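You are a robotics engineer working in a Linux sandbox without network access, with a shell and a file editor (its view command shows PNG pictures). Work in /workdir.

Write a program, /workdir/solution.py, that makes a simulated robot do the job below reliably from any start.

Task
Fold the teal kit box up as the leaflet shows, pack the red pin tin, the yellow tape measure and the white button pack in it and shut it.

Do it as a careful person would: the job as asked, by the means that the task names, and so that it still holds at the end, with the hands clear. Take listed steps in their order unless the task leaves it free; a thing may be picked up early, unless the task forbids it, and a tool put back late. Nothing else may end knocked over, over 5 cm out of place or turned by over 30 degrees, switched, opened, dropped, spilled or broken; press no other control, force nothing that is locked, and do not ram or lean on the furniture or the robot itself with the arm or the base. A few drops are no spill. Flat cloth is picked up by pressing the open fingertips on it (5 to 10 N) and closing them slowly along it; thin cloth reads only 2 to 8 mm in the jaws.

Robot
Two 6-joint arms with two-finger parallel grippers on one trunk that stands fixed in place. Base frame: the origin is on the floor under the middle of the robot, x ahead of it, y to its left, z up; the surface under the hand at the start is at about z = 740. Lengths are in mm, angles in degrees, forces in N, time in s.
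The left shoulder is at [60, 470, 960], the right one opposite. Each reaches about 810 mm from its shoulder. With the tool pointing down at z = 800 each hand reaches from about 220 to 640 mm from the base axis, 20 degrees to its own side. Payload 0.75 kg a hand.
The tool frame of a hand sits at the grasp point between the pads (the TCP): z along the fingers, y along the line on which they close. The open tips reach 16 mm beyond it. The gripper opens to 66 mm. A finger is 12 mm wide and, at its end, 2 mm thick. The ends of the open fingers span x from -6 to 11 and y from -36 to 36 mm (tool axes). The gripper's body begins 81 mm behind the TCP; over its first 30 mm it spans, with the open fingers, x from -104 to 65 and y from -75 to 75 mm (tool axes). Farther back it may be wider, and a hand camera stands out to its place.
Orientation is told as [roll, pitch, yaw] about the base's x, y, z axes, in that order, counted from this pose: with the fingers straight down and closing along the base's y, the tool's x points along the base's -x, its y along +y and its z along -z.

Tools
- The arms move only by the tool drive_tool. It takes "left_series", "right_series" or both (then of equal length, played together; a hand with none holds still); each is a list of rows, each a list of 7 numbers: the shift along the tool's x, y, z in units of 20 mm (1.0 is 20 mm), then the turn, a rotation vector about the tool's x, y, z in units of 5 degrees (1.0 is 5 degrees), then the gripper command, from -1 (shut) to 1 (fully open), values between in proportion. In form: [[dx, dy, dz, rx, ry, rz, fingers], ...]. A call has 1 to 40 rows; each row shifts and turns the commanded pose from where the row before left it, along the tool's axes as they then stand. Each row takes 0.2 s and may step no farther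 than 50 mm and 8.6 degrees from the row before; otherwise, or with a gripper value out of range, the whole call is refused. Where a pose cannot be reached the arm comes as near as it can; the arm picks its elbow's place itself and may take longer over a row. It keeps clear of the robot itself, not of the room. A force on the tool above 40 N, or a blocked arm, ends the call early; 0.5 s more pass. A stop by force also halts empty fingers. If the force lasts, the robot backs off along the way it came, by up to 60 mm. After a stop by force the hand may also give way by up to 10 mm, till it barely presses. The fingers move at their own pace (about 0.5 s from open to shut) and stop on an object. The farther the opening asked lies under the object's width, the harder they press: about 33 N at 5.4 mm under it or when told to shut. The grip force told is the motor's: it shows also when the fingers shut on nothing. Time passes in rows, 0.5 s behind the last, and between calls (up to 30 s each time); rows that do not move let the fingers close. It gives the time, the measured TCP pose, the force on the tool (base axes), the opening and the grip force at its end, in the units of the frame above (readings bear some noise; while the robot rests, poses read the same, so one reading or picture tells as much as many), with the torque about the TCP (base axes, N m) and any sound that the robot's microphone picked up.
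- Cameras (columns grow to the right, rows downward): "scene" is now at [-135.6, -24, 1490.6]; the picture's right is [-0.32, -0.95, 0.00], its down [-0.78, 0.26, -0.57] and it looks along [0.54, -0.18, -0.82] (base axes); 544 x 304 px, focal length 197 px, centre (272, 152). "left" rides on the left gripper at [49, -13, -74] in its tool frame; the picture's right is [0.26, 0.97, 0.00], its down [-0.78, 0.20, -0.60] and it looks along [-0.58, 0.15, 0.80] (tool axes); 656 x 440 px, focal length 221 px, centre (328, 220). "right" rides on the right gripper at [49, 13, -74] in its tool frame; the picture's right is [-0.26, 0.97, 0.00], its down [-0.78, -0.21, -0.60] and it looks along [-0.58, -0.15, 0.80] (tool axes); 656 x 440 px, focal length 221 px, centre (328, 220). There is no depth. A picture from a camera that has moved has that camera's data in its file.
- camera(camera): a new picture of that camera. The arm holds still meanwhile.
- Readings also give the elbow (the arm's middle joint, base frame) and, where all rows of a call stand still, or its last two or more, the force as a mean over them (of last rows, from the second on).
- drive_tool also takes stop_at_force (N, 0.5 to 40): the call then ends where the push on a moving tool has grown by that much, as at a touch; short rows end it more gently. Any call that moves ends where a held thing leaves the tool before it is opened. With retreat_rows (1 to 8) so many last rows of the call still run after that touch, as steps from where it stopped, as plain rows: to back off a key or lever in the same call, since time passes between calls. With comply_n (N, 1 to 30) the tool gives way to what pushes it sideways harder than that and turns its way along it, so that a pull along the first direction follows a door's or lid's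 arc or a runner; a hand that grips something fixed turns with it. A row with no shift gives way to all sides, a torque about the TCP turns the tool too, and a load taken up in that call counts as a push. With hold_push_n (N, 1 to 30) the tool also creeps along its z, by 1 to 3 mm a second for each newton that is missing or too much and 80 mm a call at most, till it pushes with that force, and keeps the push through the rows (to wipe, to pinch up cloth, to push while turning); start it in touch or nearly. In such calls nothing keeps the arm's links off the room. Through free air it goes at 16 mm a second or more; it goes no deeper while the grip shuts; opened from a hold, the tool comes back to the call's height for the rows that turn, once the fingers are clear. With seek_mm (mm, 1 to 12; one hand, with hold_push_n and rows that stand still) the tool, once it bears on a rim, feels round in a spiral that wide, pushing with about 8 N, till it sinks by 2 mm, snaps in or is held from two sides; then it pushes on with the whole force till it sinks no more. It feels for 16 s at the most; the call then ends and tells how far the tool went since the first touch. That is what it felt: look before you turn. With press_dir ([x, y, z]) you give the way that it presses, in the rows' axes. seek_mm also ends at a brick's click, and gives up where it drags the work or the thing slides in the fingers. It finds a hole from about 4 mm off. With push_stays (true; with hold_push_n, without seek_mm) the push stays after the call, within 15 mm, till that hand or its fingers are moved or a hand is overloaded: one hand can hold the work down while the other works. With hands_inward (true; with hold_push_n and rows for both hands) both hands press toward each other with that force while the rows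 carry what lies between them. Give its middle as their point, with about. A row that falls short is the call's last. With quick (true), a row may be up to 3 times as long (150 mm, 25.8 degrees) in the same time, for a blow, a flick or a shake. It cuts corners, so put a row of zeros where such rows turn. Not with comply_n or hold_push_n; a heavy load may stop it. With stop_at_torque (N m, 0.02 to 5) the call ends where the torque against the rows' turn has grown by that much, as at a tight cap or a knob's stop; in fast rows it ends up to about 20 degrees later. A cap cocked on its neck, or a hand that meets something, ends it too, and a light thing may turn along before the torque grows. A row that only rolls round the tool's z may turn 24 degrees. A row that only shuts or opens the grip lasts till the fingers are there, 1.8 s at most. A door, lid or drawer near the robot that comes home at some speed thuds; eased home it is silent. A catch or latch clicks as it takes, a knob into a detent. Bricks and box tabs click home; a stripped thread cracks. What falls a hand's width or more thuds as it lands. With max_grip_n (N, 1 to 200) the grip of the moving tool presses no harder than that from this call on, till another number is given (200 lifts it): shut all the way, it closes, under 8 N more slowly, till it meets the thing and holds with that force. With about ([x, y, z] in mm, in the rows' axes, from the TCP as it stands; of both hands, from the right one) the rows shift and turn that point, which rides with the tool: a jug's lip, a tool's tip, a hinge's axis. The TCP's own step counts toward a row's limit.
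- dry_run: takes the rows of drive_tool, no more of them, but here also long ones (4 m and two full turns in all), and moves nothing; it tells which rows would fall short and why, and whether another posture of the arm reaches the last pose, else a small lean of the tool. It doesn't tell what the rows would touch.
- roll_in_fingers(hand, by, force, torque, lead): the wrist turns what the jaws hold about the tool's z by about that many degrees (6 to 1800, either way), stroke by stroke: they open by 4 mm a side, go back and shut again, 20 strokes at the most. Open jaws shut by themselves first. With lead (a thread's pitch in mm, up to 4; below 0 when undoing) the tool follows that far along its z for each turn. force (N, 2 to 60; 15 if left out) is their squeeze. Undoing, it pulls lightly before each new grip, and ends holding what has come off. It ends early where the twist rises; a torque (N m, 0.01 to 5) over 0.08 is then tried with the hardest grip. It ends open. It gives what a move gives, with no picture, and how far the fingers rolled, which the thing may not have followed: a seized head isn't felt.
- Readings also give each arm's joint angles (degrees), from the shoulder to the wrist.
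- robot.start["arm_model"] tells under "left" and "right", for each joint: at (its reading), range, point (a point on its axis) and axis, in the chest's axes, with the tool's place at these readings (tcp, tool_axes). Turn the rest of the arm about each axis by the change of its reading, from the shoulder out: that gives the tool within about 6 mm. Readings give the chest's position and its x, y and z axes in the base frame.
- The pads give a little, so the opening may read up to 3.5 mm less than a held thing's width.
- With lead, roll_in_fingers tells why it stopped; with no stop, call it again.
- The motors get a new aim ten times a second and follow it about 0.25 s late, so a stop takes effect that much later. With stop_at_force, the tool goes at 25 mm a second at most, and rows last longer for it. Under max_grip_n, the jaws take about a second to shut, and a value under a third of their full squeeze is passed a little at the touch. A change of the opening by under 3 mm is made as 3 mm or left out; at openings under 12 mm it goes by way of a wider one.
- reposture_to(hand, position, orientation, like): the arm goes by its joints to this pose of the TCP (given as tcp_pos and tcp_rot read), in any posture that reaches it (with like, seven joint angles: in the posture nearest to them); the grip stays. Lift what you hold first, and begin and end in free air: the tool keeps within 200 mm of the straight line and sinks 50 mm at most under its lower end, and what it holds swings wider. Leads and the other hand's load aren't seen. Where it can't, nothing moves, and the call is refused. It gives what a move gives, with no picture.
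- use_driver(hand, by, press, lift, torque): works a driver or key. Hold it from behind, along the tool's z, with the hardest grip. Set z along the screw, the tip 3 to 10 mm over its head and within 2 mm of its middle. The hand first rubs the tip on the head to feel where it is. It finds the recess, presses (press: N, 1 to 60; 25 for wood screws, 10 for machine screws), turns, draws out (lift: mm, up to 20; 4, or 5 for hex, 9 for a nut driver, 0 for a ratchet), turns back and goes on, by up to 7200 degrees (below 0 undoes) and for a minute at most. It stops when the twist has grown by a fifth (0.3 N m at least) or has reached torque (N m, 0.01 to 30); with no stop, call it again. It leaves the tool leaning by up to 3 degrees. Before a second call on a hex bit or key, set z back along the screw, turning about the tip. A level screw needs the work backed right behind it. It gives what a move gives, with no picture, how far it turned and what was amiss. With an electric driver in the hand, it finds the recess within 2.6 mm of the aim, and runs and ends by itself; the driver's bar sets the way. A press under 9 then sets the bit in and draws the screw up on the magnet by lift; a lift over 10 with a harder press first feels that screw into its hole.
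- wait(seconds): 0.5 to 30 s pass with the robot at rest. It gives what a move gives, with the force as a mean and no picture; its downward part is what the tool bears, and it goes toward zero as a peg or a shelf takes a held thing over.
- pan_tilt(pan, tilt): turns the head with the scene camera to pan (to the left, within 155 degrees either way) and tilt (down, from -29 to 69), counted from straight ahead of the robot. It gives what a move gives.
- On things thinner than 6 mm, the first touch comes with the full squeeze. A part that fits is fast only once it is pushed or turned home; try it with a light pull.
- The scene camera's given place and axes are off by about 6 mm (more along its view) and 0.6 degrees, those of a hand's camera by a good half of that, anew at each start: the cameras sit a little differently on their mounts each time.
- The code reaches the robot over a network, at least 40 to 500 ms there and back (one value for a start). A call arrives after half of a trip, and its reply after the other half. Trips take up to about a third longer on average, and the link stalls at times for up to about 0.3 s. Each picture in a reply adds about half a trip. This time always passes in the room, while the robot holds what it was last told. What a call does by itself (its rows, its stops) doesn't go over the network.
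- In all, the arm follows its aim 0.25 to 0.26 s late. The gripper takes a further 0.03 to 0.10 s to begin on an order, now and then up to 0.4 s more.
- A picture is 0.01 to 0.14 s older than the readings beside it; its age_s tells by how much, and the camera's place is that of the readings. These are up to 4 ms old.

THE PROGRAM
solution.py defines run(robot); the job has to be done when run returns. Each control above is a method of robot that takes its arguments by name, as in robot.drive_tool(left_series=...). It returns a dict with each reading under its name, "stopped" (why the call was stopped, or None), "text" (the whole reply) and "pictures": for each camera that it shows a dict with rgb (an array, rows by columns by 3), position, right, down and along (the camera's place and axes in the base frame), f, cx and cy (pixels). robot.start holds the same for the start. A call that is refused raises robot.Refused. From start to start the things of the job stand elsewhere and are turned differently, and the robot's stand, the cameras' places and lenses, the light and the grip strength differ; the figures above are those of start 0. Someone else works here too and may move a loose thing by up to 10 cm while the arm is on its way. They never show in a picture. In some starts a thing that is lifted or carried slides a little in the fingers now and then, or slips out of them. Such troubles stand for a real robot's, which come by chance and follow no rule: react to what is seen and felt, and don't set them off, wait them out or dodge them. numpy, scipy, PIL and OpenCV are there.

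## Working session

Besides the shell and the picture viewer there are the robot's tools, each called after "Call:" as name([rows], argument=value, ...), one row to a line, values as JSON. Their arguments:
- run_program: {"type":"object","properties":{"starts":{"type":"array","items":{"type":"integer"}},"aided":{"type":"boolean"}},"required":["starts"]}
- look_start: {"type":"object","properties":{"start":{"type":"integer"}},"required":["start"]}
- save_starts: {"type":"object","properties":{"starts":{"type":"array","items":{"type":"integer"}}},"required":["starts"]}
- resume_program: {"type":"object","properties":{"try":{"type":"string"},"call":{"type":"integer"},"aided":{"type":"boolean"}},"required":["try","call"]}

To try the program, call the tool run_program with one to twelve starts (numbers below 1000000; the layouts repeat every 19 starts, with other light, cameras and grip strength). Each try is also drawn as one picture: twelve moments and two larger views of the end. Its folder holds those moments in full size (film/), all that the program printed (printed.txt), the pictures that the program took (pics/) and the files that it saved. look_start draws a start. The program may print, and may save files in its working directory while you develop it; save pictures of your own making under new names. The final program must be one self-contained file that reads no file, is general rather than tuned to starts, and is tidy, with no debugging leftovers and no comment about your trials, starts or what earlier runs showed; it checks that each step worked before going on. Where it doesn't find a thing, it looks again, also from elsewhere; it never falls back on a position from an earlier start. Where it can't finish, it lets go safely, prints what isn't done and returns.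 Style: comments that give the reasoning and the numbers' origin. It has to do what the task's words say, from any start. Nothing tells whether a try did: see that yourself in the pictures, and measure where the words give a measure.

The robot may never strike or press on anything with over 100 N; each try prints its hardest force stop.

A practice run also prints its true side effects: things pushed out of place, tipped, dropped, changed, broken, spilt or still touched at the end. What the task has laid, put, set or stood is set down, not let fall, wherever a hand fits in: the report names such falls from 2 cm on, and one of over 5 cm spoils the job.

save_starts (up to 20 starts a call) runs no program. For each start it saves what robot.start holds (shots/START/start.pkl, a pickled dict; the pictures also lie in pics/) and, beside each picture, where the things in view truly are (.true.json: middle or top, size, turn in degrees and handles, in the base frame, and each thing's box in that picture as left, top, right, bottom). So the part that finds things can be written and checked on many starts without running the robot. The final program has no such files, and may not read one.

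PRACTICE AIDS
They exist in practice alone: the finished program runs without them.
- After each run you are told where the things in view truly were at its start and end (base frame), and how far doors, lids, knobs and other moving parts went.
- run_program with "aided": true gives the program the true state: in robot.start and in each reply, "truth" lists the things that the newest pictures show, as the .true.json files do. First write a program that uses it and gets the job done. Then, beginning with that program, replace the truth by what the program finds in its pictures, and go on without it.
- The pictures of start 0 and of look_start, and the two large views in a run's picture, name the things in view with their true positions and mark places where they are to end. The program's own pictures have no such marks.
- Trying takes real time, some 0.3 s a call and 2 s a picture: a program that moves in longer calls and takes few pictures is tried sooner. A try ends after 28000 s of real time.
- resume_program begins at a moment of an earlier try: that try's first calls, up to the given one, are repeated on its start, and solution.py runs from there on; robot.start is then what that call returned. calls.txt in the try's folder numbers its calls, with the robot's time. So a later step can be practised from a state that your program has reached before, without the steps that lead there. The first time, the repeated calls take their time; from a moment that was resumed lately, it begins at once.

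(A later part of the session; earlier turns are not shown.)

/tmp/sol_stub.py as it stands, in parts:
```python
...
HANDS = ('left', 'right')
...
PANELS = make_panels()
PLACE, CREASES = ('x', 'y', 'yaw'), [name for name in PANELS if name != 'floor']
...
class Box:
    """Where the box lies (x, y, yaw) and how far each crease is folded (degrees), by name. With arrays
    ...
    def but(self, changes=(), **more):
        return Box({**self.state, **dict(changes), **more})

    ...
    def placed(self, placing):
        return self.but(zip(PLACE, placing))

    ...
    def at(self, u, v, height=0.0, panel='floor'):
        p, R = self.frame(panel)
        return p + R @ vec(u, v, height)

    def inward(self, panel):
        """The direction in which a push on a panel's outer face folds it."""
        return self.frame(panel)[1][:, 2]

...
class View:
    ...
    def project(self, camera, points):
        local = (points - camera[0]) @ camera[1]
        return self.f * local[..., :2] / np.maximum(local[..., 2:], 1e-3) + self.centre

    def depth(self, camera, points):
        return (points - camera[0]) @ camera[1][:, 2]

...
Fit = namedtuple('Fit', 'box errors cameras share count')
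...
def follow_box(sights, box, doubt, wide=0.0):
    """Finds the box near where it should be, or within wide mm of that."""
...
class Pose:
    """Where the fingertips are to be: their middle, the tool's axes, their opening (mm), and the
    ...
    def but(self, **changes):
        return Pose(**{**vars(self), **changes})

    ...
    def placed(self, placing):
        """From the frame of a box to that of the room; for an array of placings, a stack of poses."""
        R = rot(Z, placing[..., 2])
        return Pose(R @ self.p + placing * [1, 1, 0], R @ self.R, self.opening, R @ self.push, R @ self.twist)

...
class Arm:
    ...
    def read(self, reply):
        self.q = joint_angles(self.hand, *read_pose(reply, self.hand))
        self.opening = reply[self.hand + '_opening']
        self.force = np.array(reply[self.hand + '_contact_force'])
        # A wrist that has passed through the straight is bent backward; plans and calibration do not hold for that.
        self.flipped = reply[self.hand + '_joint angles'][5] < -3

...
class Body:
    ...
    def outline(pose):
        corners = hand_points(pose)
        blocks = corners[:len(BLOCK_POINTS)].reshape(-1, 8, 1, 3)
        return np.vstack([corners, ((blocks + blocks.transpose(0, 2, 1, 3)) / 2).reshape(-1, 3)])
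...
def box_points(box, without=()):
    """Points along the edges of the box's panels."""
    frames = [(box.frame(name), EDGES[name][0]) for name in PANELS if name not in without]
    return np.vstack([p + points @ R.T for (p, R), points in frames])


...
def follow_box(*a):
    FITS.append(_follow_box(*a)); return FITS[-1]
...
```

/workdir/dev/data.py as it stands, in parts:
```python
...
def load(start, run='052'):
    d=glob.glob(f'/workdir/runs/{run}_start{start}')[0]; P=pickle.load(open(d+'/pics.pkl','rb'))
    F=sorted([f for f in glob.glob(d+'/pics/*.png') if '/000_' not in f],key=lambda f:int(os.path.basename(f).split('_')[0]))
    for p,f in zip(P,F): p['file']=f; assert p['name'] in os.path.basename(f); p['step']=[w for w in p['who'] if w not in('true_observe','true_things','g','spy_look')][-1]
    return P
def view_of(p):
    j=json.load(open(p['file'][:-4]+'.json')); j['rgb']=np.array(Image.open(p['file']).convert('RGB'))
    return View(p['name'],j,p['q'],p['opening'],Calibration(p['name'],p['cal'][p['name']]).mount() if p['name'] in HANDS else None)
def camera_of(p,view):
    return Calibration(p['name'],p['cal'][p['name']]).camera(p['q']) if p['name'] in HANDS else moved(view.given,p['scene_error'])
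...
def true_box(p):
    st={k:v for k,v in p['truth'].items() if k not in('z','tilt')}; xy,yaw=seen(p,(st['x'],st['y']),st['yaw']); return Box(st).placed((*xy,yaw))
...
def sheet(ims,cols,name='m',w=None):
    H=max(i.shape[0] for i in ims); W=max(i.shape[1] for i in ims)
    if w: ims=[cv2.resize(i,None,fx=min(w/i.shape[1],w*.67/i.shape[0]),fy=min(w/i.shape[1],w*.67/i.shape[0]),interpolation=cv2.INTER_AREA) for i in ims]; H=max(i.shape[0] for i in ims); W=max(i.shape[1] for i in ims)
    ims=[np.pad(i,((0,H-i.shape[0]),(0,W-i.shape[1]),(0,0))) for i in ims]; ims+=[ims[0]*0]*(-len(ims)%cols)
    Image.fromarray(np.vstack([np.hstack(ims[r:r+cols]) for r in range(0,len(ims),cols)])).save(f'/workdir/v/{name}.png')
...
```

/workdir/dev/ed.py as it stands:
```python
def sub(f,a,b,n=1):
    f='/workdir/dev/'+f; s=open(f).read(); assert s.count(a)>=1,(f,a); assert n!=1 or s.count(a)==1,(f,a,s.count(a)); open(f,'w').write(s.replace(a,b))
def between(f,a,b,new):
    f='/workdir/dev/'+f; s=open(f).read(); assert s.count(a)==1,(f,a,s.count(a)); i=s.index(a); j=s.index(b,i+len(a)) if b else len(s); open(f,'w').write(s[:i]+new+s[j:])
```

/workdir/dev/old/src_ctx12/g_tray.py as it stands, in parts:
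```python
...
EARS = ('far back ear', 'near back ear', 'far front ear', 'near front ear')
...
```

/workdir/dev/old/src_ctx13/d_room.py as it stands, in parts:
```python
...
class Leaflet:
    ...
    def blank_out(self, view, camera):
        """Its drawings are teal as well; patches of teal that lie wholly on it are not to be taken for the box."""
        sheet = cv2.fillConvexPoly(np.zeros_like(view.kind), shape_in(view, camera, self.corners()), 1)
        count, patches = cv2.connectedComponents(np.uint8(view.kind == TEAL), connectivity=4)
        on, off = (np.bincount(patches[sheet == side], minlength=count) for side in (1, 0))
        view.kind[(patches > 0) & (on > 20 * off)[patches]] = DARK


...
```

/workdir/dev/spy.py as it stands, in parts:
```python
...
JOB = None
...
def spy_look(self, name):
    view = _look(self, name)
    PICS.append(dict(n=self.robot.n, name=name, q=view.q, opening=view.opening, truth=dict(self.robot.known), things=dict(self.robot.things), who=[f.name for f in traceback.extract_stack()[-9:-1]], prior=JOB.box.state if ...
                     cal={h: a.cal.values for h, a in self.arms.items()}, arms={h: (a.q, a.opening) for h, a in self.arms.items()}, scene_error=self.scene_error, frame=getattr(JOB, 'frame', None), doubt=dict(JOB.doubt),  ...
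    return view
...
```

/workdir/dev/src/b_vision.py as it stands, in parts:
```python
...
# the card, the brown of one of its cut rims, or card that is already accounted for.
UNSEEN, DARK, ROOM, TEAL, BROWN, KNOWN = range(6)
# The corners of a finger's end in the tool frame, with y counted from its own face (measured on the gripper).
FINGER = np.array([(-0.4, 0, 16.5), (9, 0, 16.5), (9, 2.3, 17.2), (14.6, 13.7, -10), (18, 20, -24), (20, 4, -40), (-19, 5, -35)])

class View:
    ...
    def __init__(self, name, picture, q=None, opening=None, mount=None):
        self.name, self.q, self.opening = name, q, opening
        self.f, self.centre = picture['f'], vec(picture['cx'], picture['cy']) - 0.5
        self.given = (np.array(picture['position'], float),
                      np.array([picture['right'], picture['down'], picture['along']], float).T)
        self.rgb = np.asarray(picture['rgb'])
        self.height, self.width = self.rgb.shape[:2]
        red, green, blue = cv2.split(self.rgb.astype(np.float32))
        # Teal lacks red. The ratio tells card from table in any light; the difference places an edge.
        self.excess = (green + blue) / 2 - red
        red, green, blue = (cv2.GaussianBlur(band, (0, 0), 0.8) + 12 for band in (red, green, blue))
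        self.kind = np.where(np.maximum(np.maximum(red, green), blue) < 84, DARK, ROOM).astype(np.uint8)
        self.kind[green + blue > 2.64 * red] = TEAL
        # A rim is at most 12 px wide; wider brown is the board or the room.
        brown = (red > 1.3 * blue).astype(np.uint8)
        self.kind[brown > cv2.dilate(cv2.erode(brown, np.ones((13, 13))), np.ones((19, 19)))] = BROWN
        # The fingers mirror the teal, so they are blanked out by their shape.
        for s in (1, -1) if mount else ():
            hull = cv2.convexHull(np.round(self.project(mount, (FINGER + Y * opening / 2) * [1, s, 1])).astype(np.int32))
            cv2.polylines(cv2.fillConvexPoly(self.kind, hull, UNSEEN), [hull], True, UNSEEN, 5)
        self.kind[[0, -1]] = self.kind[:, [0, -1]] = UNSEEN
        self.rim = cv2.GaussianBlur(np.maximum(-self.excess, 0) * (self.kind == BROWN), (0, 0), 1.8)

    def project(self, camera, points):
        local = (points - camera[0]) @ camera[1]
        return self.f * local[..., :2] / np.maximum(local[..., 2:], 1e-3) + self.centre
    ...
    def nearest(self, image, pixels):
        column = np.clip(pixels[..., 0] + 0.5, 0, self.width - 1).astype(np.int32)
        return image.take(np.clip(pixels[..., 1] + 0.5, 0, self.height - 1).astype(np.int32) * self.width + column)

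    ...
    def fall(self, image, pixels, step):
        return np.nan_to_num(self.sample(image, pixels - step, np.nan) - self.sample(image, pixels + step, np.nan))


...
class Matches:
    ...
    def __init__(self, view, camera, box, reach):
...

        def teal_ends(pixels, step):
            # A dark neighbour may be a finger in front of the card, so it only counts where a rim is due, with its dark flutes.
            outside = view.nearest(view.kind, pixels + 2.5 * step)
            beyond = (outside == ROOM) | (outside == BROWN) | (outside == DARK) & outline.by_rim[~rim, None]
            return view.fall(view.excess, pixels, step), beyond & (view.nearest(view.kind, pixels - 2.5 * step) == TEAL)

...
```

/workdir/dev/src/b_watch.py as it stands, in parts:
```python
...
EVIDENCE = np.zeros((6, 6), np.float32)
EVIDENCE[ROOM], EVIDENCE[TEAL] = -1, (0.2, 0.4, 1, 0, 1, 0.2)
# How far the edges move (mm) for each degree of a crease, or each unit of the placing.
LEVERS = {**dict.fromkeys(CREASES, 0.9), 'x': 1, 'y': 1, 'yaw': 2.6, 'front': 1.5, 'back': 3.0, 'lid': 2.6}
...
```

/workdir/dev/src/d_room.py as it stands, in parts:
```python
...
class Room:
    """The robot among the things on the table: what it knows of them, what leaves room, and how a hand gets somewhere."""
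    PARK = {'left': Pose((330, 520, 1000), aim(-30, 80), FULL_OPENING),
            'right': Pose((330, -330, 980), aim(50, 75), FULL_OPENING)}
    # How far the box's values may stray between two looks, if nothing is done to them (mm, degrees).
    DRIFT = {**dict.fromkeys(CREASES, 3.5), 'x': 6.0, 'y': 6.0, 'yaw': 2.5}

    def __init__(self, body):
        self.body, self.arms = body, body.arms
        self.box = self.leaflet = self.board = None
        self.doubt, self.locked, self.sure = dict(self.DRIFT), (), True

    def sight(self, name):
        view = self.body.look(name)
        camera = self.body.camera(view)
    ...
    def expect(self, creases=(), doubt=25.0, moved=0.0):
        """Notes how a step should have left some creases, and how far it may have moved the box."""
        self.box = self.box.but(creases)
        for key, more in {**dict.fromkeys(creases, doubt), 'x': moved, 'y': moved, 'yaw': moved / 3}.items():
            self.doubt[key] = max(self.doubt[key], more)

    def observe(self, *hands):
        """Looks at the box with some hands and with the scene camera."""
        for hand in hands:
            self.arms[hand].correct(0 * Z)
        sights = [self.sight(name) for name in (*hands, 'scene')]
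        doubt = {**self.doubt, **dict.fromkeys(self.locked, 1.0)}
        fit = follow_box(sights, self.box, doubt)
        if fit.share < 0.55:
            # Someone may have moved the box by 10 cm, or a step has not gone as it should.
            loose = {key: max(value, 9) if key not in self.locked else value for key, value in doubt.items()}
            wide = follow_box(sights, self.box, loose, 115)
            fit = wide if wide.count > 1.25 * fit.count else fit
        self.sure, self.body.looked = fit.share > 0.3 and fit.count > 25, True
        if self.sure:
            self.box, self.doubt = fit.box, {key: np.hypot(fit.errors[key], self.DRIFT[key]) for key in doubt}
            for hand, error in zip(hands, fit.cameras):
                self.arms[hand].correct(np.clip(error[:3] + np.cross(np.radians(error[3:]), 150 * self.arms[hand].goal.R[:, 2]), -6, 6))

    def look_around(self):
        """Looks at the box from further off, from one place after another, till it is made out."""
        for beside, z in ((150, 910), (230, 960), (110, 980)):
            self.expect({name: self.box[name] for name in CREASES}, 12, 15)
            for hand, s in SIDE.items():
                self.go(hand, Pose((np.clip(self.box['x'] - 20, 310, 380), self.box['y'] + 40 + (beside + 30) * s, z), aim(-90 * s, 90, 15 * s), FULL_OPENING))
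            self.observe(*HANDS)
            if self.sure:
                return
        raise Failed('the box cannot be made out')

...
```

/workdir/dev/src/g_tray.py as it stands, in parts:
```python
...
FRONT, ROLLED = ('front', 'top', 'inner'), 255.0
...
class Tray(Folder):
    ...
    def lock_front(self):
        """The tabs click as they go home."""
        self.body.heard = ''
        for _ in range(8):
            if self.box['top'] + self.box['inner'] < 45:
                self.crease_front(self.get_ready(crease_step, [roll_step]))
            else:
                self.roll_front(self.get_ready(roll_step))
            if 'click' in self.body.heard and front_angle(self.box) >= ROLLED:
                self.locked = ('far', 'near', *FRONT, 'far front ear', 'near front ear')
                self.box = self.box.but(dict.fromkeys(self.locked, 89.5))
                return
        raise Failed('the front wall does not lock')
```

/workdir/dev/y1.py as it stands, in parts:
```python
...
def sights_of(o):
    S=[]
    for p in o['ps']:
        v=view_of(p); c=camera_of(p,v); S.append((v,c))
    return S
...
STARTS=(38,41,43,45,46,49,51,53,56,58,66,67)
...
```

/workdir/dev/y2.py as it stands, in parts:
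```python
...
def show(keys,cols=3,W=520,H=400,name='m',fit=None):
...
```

```bash
cd /workdir/dev; python3 - <<'EOF'
exec(open('/workdir/dev/ed.py').read())
sub('src/d_room.py',"""    DRIFT = {**dict.fromkeys(CREASES, 3.5), 'x': 6.0, 'y': 6.0, 'yaw': 2.5}
""","""    DRIFT = {**dict.fromkeys(CREASES, 1.2), 'x': 6.0, 'y': 6.0, 'yaw': 2.5}
""")
sub('src/d_room.py',"""        self.doubt, self.locked, self.sure = dict(self.DRIFT), (), True
""","""        self.doubt, self.sure = dict(self.DRIFT), True
        # The creases whose angles are known better than a picture shows them: untouched, finished or locked.
        self.known = dict.fromkeys(CREASES, 0.0)
""")
sub('src/d_room.py',"""        self.box = self.box.but(creases)
        for key, more""","""        self.box = self.box.but(creases)
        self.known = {name: angle for name, angle in self.known.items() if name not in creases}
        for key, more""")
sub('src/d_room.py',"""        doubt = {**self.doubt, **dict.fromkeys(self.locked, 1.0)}
        fit = follow_box(sights, self.box, doubt)
""","""        self.box, doubt = self.box.but(self.known), {**self.doubt, **dict.fromkeys(self.known, 0.7)}
        fit = follow_box(sights, self.box, doubt)
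""")
sub('src/d_room.py',"""            loose = {key: max(value, 9) if key not in self.locked else value for key, value in doubt.items()}
""","""            loose = {key: value if key in self.known else max(value, 9) for key, value in doubt.items()}
""")
sub('src/d_room.py',"""            self.expect({name: self.box[name] for name in CREASES}, 12, 15)
""","""            self.expect({name: self.box[name] for name in CREASES if name not in self.known}, 12, 15)
""")
sub('src/g_tray.py',"""                self.locked = ('far', 'near', *FRONT, 'far front ear', 'near front ear')
                self.box = self.box.but(dict.fromkeys(self.locked, 89.5))
""","""                self.known.update(dict.fromkeys(('far', 'near', *FRONT, 'far front ear', 'near front ear'), 89.5))
                self.box = self.box.but(self.known)
""")
sub('spy.py',"locked=JOB.locked))","locked=(), known=dict(JOB.known)))")
sub('src/b_vision.py',"""        self.excess = (green + blue) / 2 - red
""","""        self.excess = (green + blue) / 2 - red
        self.edge = KK * (green + blue) / 2 - red
""")
sub('src/b_vision.py',"return view.fall(view.excess, pixels, step), beyond","return view.fall(view.edge, pixels, step), beyond")
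sub('src/b_vision.py',"UNSEEN, DARK, ROOM, TEAL, BROWN, KNOWN = range(6)\n","UNSEEN, DARK, ROOM, TEAL, BROWN, KNOWN = range(6)\nKK = 1.0\n")
EOF
cat > y3.py <<'EOF'
# replay of the tracking: python3 y3.py TAG 'code' STARTS
import sys; TAG,CODE=sys.argv[1:3]; SS=list(map(int,sys.argv[3:]))
__name__='x'; exec(open('/workdir/dev/y1.py').read())
import types
m=types.ModuleType('solmod'); sys.modules['solmod']=m
for k,v in list(globals().items()):
    if isinstance(v,type): setattr(m,k,v)
RUN='059'
exec(CODE)
O=pickle.load(open('/tmp/O.pkl','rb')); out=[]
class FA:
    def __init__(s): s.goal=Pose((0,0,0),np.eye(3),0)
    def correct(s,o): pass
for s in SS:
    job=pickle.load(open(f'/workdir/runs/{RUN}_start{s}/ck_survey.pkl','rb'))[3]
    r=Room(types.SimpleNamespace(arms={h:FA() for h in HANDS})); r.box=job.box; last=None
    for o in [o for o in O if o['s']==s]:
        p=o['ps'][-1]; S={}
        for q in o['ps']:
            v=view_of(q); c=camera_of(q,v); job.leaflet.blank_out(v,c); S[q['name']]=(v,c)
        r.sight=lambda n:S[n]
        r.box=r.box.placed([p['prior'][k] for k in PLACE]); r.doubt.update({k:p['doubt'][k] for k in PLACE})
        if p['locked']: r.known.update(dict.fromkeys(p['locked'],89.5))
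        for k in CREASES:
            d=p['doubt'][k]
            if float(d).is_integer() and d>=8 and k not in p['locked']:
                if o['step']=='look_around':
                    if k not in r.known: r.expect({k:r.box[k]},d)
                else: r.expect({k:r.box[k] if k=='inner' and o['step']=='leave_front' and p['prior']['top']==55 or 'ear' in k and o['step']=='stroke' else p['prior'][k]},8 if k=='inner' and p['prior']['top']==55 and p['prior']['front']==10 else d)
                if 'ear' in k and o['step']=='push_ear': r.expect({PANELS[k].parent:r.box[PANELS[k].parent]-3},9)
        if o['step'] in('leave_front','roll_front','back_off') and not p['locked']: r.expect({k:r.box[k] for k in('far','near') if k not in r.known},6)
        if o['step']=='raise_back': r.expect({k:r.box[k] for k in('tuck',)},9)
        pr=r.box; r.observe(*[q['name'] for q in o['ps'][:-1]]); tb=true_box(p)
        if o['step']=='push_ear':
            for k in EARS:
                if p['doubt'][k]==25 and r.box[k]>70 and 'back' in k: r.known[k]=93
        out.append(dict(s=s,n=o['n'],step=o['step'],prior=pr.state,fit=r.box.state,true=tb.state,sure=r.sure,z=p['truth'].get('z',740),locked=bool(p['locked'])))
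        if is_bad(errs(r.box,tb)):
            for k in is_bad(errs(r.box,tb)):
                if k in CREASES and k not in r.known: r.box=r.box.but({k:tb[k]})
                elif k in CREASES: r.known[k]=tb[k]
pickle.dump(out,open(f'/tmp/rep_{TAG}.pkl','wb'))
EOF
cat > y4.py <<'EOF'
import sys,glob,pickle,collections,numpy as np
AB={'far':'F','near':'N','front':'fr','top':'to','inner':'in','back':'ba','lid':'li','tuck':'tu','far wing':'Fw','near wing':'Nw','far front ear':'Ff','near front ear':'Nf','far back ear':'Fb','near back ear':'Nb'}
def errs(o):
    d={k:o['fit'][k]-o['true'][k] for k in o['true']}; d['inner']+=d['top']; d['top']/=2; return d
def is_bad(d): return [k for k,v in d.items() if abs(v)>(8 if k in 'xy' else 4 if k=='yaw' else 25 if 'ear' in k else 14)]
for tag in sys.argv[2:]:
    R=[o for f in sorted(glob.glob(f'/tmp/rep_{tag}?.pkl')) for o in pickle.load(open(f,'rb'))]
    G=[o for o in R if o['z']<743]
    print(tag,len(R),len(G),'bad',sum(bool(is_bad(errs(o))) for o in G),'unsure',sum(not o['sure'] for o in G))
    for nm,sel in (('open',[o for o in G if not o['locked']]),('locked',[o for o in G if o['locked']])):
        if sel: print('  ',nm,len(sel),' '.join(f"{AB.get(k,k)} {np.median([errs(o)[k] for o in sel]):.1f}/{np.percentile([abs(errs(o)[k]) for o in sel],90):.1f}" for k in R[0]['true']))
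    if sys.argv[1]=='v':
        for o in G:
            b=is_bad(errs(o))
            if b: print('    ',o['s'],o['n'],o['step'],'' if o['sure'] else 'UNSURE',*[f"{AB.get(k,k)} {o['prior'][k]:.0f}>{o['fit'][k]:.0f}/{o['true'][k]:.0f}" for k in b])
EOF
export OMP_NUM_THREADS=1 OPENBLAS_NUM_THREADS=1; time (python3 y3.py A1 'KK=1.0' 66 46 51 & python3 y3.py B1 'KK=0.7' 66 46 51; wait); python3 y4.py v A B
```

```text
A 251 249 bad 20 unsure 0
   open 135 fr 0.0/3.7 to -0.0/6.0 in -0.1/9.7 ba -0.0/0.3 li 0.1/0.3 tu -0.1/0.3 F 1.5/3.9 Ff -0.4/2.5 Fb -0.2/2.1 Fw -0.2/0.4 N 0.1/1.6 Nf -0.0/13.5 Nb -0.4/1.7 Nw -0.1/0.2 x 2.2/4.4 y 0.8/2.7 yaw 0.2/0.7
   locked 114 fr 0.2/0.9 to -0.7/1.1 in -0.2/1.7 ba -0.2/1.5 li 0.1/1.1 tu -0.3/6.8 F 0.8/1.5 Ff -0.2/0.6 Fb 0.6/1.2 Fw 0.9/4.5 N -0.3/1.0 Nf -0.3/0.3 Nb -0.4/1.6 Nw -0.2/3.7 x 3.5/6.8 y 2.5/4.0 yaw 0.2/0.7
     66 177 stroke  Nf -0>3/-36
     66 731 lift  x 351>357/348
     46 68 lift  F 45>60/36
     46 173 stroke  Nf -0>15/-22
     46 349 hover  to 75>97/56 in -13>-5/1
     46 366 back_off  x 321>330/322
     46 371 hover  fr 97>97/49 to -0>-10/44 in 11>0/-1 y 128>142/158
     46 514 leave_front  in 43>58/46
     46 540 roll_front  in 103>114/97
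     51 86 stroke  Ff -10>18/-11
     51 377 slide  in 44>43/1
     51 430 back_off  in 40>55/4
     51 434 slide  in 4>36/2
     51 481 roll_front  to 76>45/81 in 103>116/98
     51 701 hover  x 387>398/388
     51 714 raise_back  x 388>402/389
     51 724 raise_back  tu 61>70/51 x 389>400/390
     51 786 carry  x 390>401/390
     51 796 pack  x 396>399/390
     51 846 push_shut  li 91>126/93 tu 89>73/87 x 390>399/388
B 251 249 bad 18 unsure 0
   open 135 fr -0.0/4.0 to -0.0/6.3 in -0.1/8.5 ba 0.0/0.3 li 0.1/0.3 tu -0.1/0.3 F 0.3/2.0 Ff -0.2/4.8 Fb -0.6/1.6 Fw -0.2/0.4 N 0.1/2.4 Nf -0.1/19.0 Nb -0.6/1.6 Nw -0.1/0.2 x 1.7/4.1 y 0.4/2.1 yaw 0.2/0.7
   locked 114 fr 0.2/0.9 to -0.5/1.1 in -0.2/2.0 ba -0.0/1.5 li 0.1/0.8 tu -0.3/2.4 F 0.4/1.0 Ff -0.3/0.6 Fb 0.6/1.2 Fw 0.4/2.0 N -0.2/0.7 Nf -0.3/0.3 Nb -0.5/1.6 Nw -0.1/4.1 x 2.0/3.5 y 0.9/2.1 yaw -0.0/0.6
     66 177 stroke  Nf -0>3/-36
     66 441 leave_front  fr 90>73/89
     46 68 lift  F 45>54/36
     46 173 stroke  Nf -0>15/-22
     46 295 push_ear  Ff 101>113/88
     46 366 back_off  x 321>331/322
     46 371 hover  fr 96>97/49 to 14>-0/44 in -2>-10/-1 y 128>144/158
     46 514 leave_front  to 76>90/60 in 39>35/46
     46 540 roll_front  in 103>122/97
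     51 86 stroke  Ff -10>18/-11
     51 377 slide  to 95>87/58 in 49>95/1
     51 400 hover  in 1>-3/1
     51 434 slide  to 88>86/58 in -6>-8/2
     51 481 roll_front  to 76>46/81 in 103>114/98 x 316>324/316
     51 701 hover  x 387>396/388
     51 714 raise_back  x 388>403/389
     51 724 raise_back  x 389>401/390
     51 796 pack  x 396>400/390
real	1m32.387s
user	2m52.956s
sys	0m7.963s
```

```bash
cd /workdir/dev; sed -i 's/^KK = 1.0/KK = 0.7/' src/b_vision.py; cat >> y2.py <<'EOF'
def replayed(tag):
    R={(o['s'],o['n']):o for f in sorted(glob.glob(f'/tmp/rep_{tag}?.pkl')) for o in pickle.load(open(f,'rb'))}
    return lambda o,S: Fit(Box(R[o['s'],o['n']]['fit']),{},np.zeros((len(S),6)),0,0)
EOF
python3 -c "
exec(open('/workdir/dev/y2.py').read())
show([(66,177),(46,68),(51,714),(51,481)],3,520,400,fit=replayed('B'))" | cut -c1-200
```

```text
(66, 177) stroke 0 0 {'Nf': (-7, 3, -36), 'Nb': (-6, -20, -36)} [[0.0, 0.0, 0.0, 0.0, 0.0, 0.0], [0.0, 0.0, 0.0, 0.0, 0.0, 0.0]]
(46, 68) lift 0 0 {'F': (45, 54, 36)} [[0.0, 0.0, 0.0, 0.0, 0.0, 0.0], [0.0, 0.0, 0.0, 0.0, 0.0, 0.0]]
(51, 714) raise_back 0 0 {'Nw': (94, 94, 90), 'x': (388, 403, 389)} [[0.0, 0.0, 0.0, 0.0, 0.0, 0.0], [0.0, 0.0, 0.0, 0.0, 0.0, 0.0], [0.0, 0.0, 0.0, 0.0, 0.0, 0.0]]
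(51, 481) roll_front 0 0 {'to': (76, 46, 81), 'in': (103, 114, 98), 'F': (88, 97, 89), 'Ff': (90, 84, 90), 'N': (88, 83, 89), 'Nf': (90, 100, 90), 'x': (316, 324, 316)} [[0.0, 0.0, 0.0, 0.0, 0.0, 0.0]
```

View /workdir/v/m.png

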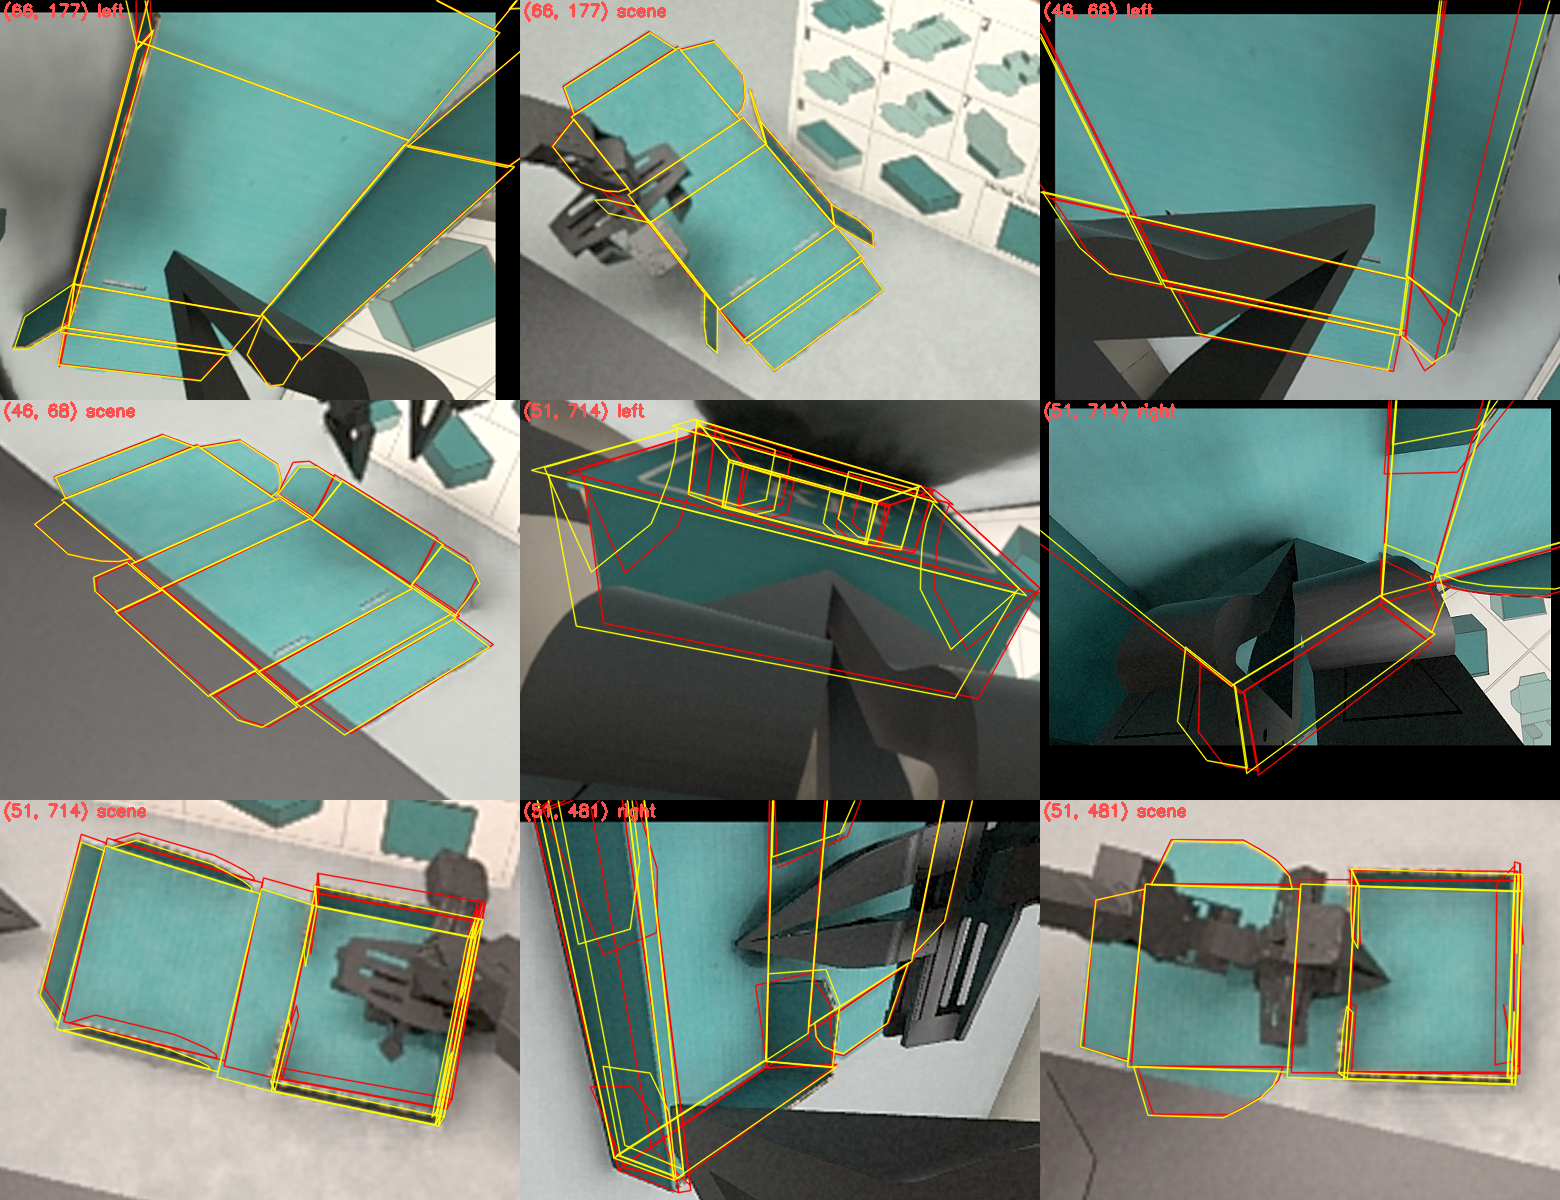

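```bash
cd /workdir/dev; cat >> y2.py <<'EOF'
COL=np.array([(0,0,0),(60,60,160),(220,220,220),(0,200,150),(200,100,0),(255,0,255)],np.uint8)
def kinds(items,W=520,H=340,cols=4):
    ims=[]
    for k,i in items:
        o=IDX[k]; v,c=sights_of(o)[i]; tb=true_box(o['ps'][-1]); pts=box_points(tb); pts=pts[v.depth(c,pts)>30]; px=v.project(c,pts); px=px[(px>0).all(1)&(px<[v.width,v.height]).all(1)]
        lo,hi=px.min(0)-8,px.max(0)+8; s=min(W/(hi-lo)[0],H/(hi-lo)[1]); off=lo*s; M=np.float32([[s,0,-off[0]+.5*s-.5],[0,s,-off[1]+.5*s-.5]])
        ims+= [cv2.warpAffine(v.rgb,M,(W,H),flags=cv2.INTER_NEAREST),cv2.warpAffine(COL[v.kind],M,(W,H),flags=cv2.INTER_NEAREST)]
    sheet(ims,cols)
EOF
python3 -c "
exec(open('/workdir/dev/y2.py').read())
kinds([((66,177),0),((66,177),1),((51,714),2),((51,481),1),((66,888),1),((46,540),1)],390,330)
o=IDX[51,714]; v,c=sights_of(o)[2]; tb=true_box(o['ps'][-1])
for u in (-89,89):
  px=np.round(v.project(c,tb.at(u,0,0))).astype(int); print(v.rgb[px[1]-7:px[1]+6,px[0]].tolist())
"
```

```text
[[72, 129, 122], [77, 128, 121], [90, 126, 117], [134, 145, 133], [71, 71, 59], [27, 30, 22], [52, 52, 47], [141, 136, 130], [140, 132, 127], [148, 139, 132], [156, 147, 139], [167, 160, 151], [168, 161, 151]]
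[[166, 149, 133], [129, 115, 101], [56, 61, 49], [31, 54, 48], [31, 61, 57], [30, 61, 58], [22, 53, 52], [54, 92, 89], [84, 127, 121], [81, 130, 122], [78, 127, 119], [81, 127, 121], [90, 121, 117]]
```

View /workdir/v/m.png

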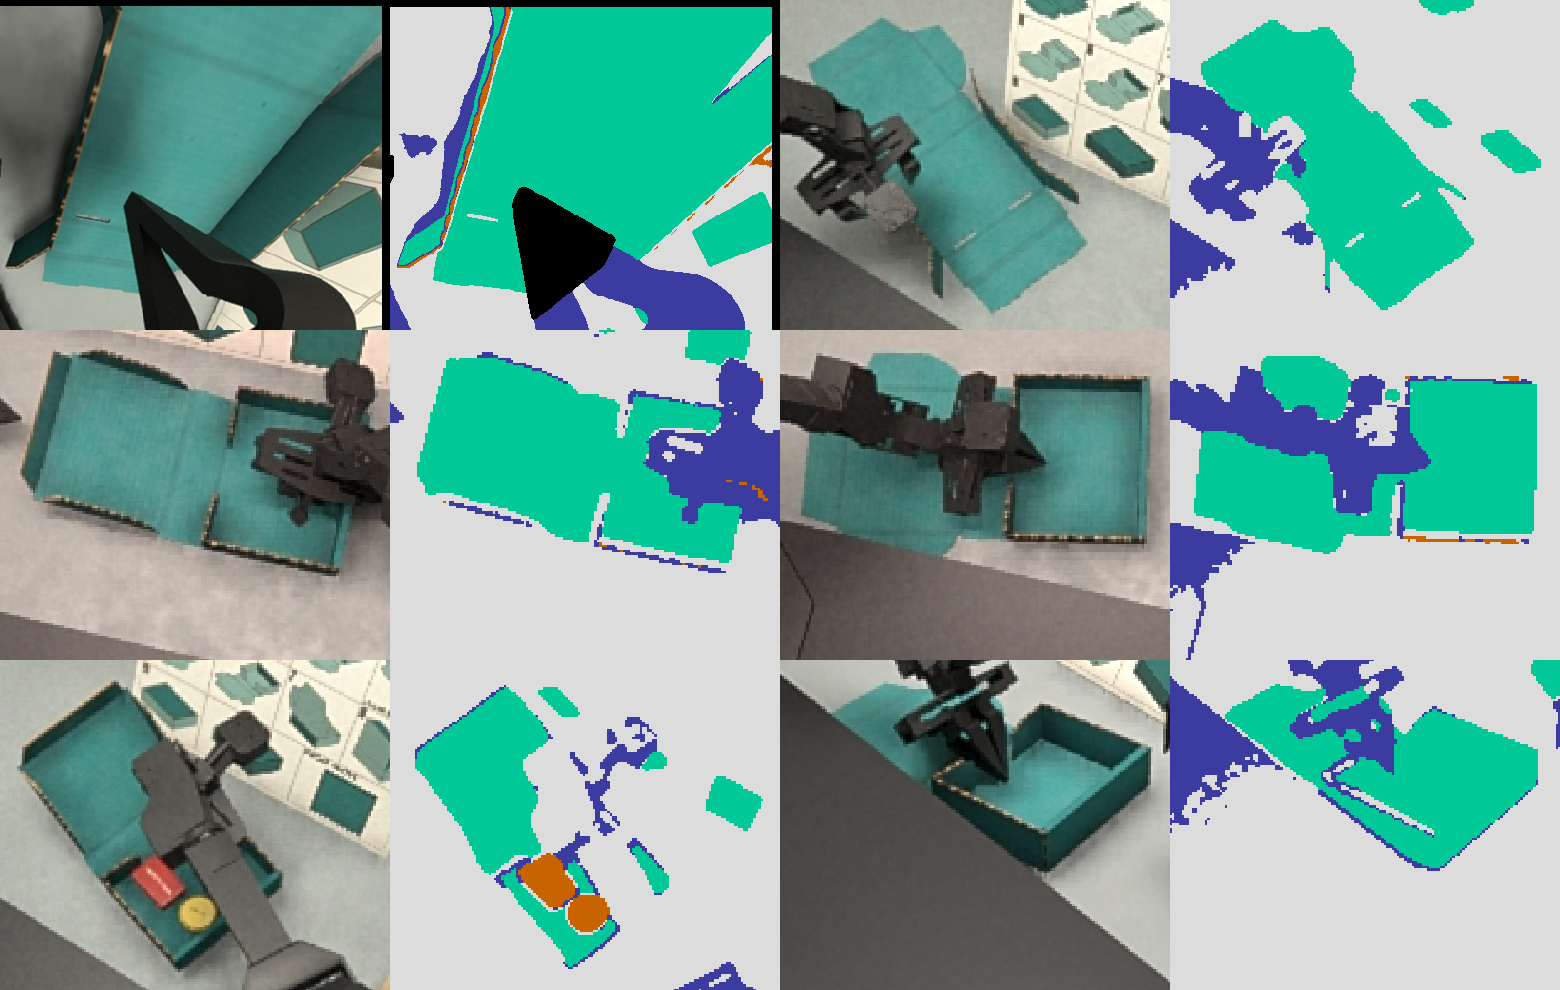

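```bash
cd /workdir/dev; python3 - <<'EOF'
exec(open('/workdir/dev/ed.py').read())
sub('src/b_vision.py',"KK = 0.7\n","DD = 0.5\nUP = 0.3\n")
sub('src/b_vision.py',"""        # Teal lacks red. The ratio tells card from table in any light; the difference places an edge.
        self.excess = (green + blue) / 2 - red
        self.edge = KK * (green + blue) / 2 - red
""","""        # Teal lacks red. The ratio tells card from table in any light; a difference places an edge.
        self.red, self.cyan = red, (green + blue) / 2
        self.excess = self.cyan - red
""")
sub('src/b_vision.py',"""        self.kind[green + blue > 2.64 * red] = TEAL
""","""        # A wall in the shade that is only a few pixels wide loses its colour, and shows as a dark line.
        self.kind[self.cyan < 0.6 * cv2.morphologyEx(self.cyan, cv2.MORPH_CLOSE, np.ones((7, 7)))] = DARK
        self.kind[green + blue > 2.64 * red] = TEAL
""")
sub('src/b_vision.py',"""        # The fingers mirror the teal,""","""        self.rim = cv2.GaussianBlur(np.maximum(-self.excess, 0) * (self.kind == BROWN), (0, 0), 1.8)
        # So does a thin rim, which leaves a pale line between its neighbours.
        self.kind[(cv2.morphologyEx(np.uint8(self.kind == ROOM), cv2.MORPH_OPEN, np.ones((3, 3))) == 0) & (self.kind == ROOM)] = BROWN
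        # The fingers mirror the teal,""")
sub('src/b_vision.py',"""        self.kind[[0, -1]] = self.kind[:, [0, -1]] = UNSEEN
        self.rim = cv2.GaussianBlur(np.maximum(-self.excess, 0) * (self.kind == BROWN), (0, 0), 1.8)
""","""        self.kind[[0, -1]] = self.kind[:, [0, -1]] = UNSEEN
        self.rim *= self.kind != UNSEEN
""")
sub('src/b_vision.py',"""            return view.fall(view.edge, pixels, step), beyond & (view.nearest(view.kind, pixels - 2.5 * step) == TEAL)
""","""            inside = view.nearest(view.kind, pixels - 2.5 * step)
            card = (inside == TEAL) & beyond | shaded & (inside == DARK) & (outside == ROOM) | shaded & (view.nearest(view.kind, pixels - 1.2 * step) == DARK) & (inside != ROOM) & (outside == ROOM)
            return np.where(shaded, UP, 0.7) * view.fall(view.cyan, pixels, step) - view.fall(view.red, pixels, step), card & (~shaded | (outside != BROWN))
""")
sub('src/b_vision.py',"""        def teal_ends(pixels, step):
""","""        shaded = (np.isin(self.names, [name for name in PANELS if abs(box.inward(name)[2]) < 0.6]) & ~outline.by_rim)[~rim, None]

        def teal_ends(pixels, step):
""")
sub('src/b_watch.py',"""EVIDENCE[ROOM], EVIDENCE[TEAL] = -1, (0.2, 0.4, 1, 0, 1, 0.2)
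""","""EVIDENCE[ROOM], EVIDENCE[TEAL], EVIDENCE[DARK, ROOM] = -1, (0.2, 0.4, 1, 0, 1, 0.2), DD
""")
EOF
grep -n "excess\|\.kind\|\.rim" src/b_x_things.py
python3 -c "
exec(open('/workdir/dev/y2.py').read())
kinds([((66,177),0),((66,177),1),((51,714),2),((51,481),1),((66,888),1),((46,540),1)],390,330)"
export OMP_NUM_THREADS=1 OPENBLAS_NUM_THREADS=1; time (python3 y3.py C1 'pass' 66 46 & python3 y3.py C2 'pass' 51; wait); python3 y4.py v C
```

```text
37:    return np.where(np.isin(view.kind, hidden if name in (PACK, 'board') else UNSEEN), np.nan, image)
97:        sheet = cv2.fillConvexPoly(np.zeros_like(view.kind), shape_in(view, camera, corners), 1)
98:        count, patches = cv2.connectedComponents(np.uint8(view.kind == TEAL), connectivity=4)
100:        view.kind[(patches > 0) & (on > 20 * off)[patches]] = DARK
C 251 249 bad 14 unsure 0
   open 135 fr -0.0/3.4 to -0.0/7.6 in -0.1/8.2 ba 0.0/0.3 li 0.1/0.3 tu -0.1/0.3 F -0.3/1.6 Ff -0.2/1.9 Fb -0.4/1.4 Fw -0.2/0.4 N 0.0/1.5 Nf -0.2/9.5 Nb -0.5/1.6 Nw -0.1/0.2 x 1.5/3.3 y 0.2/2.0 yaw 0.2/0.6
   locked 114 fr 0.2/0.9 to -0.5/1.1 in -0.2/2.0 ba -0.0/1.4 li 0.2/0.9 tu -0.3/2.2 F 0.1/0.4 Ff -0.3/0.6 Fb 0.6/1.2 Fw -0.1/1.9 N -0.3/0.9 Nf -0.3/0.3 Nb -0.6/1.6 Nw -0.2/3.9 x 1.4/2.3 y 0.7/2.2 yaw -0.0/0.5
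     66 441 leave_front  fr 90>73/89
     46 68 lift  F 45>53/36
     46 366 back_off  x 321>330/322
     46 371 hover  fr 97>93/49 to 1>-9/44 in 9>-11/-1
     46 389 leave_front  fr 10>-33/12 to 55>91/59 in -1>28/1
     46 509 roll_front  fr 52>85/52 to 55>93/60 in 40>104/46 F 81>65/83 x 309>309/318 y 122>111/139
     46 952 push_shut  tu 89>56/85
     51 76 stroke  Ff -0>19/-10
     51 86 stroke  Ff -10>18/-11
     51 430 back_off  in 40>90/4
     51 434 slide  in 4>27/2
     51 481 roll_front  to 76>30/81 in 103>105/98
     51 493 leave_front  in 98>91/89
     51 846 push_shut  tu 89>65/87
real	1m5.040s
user	1m26.590s
sys	0m2.964s
```

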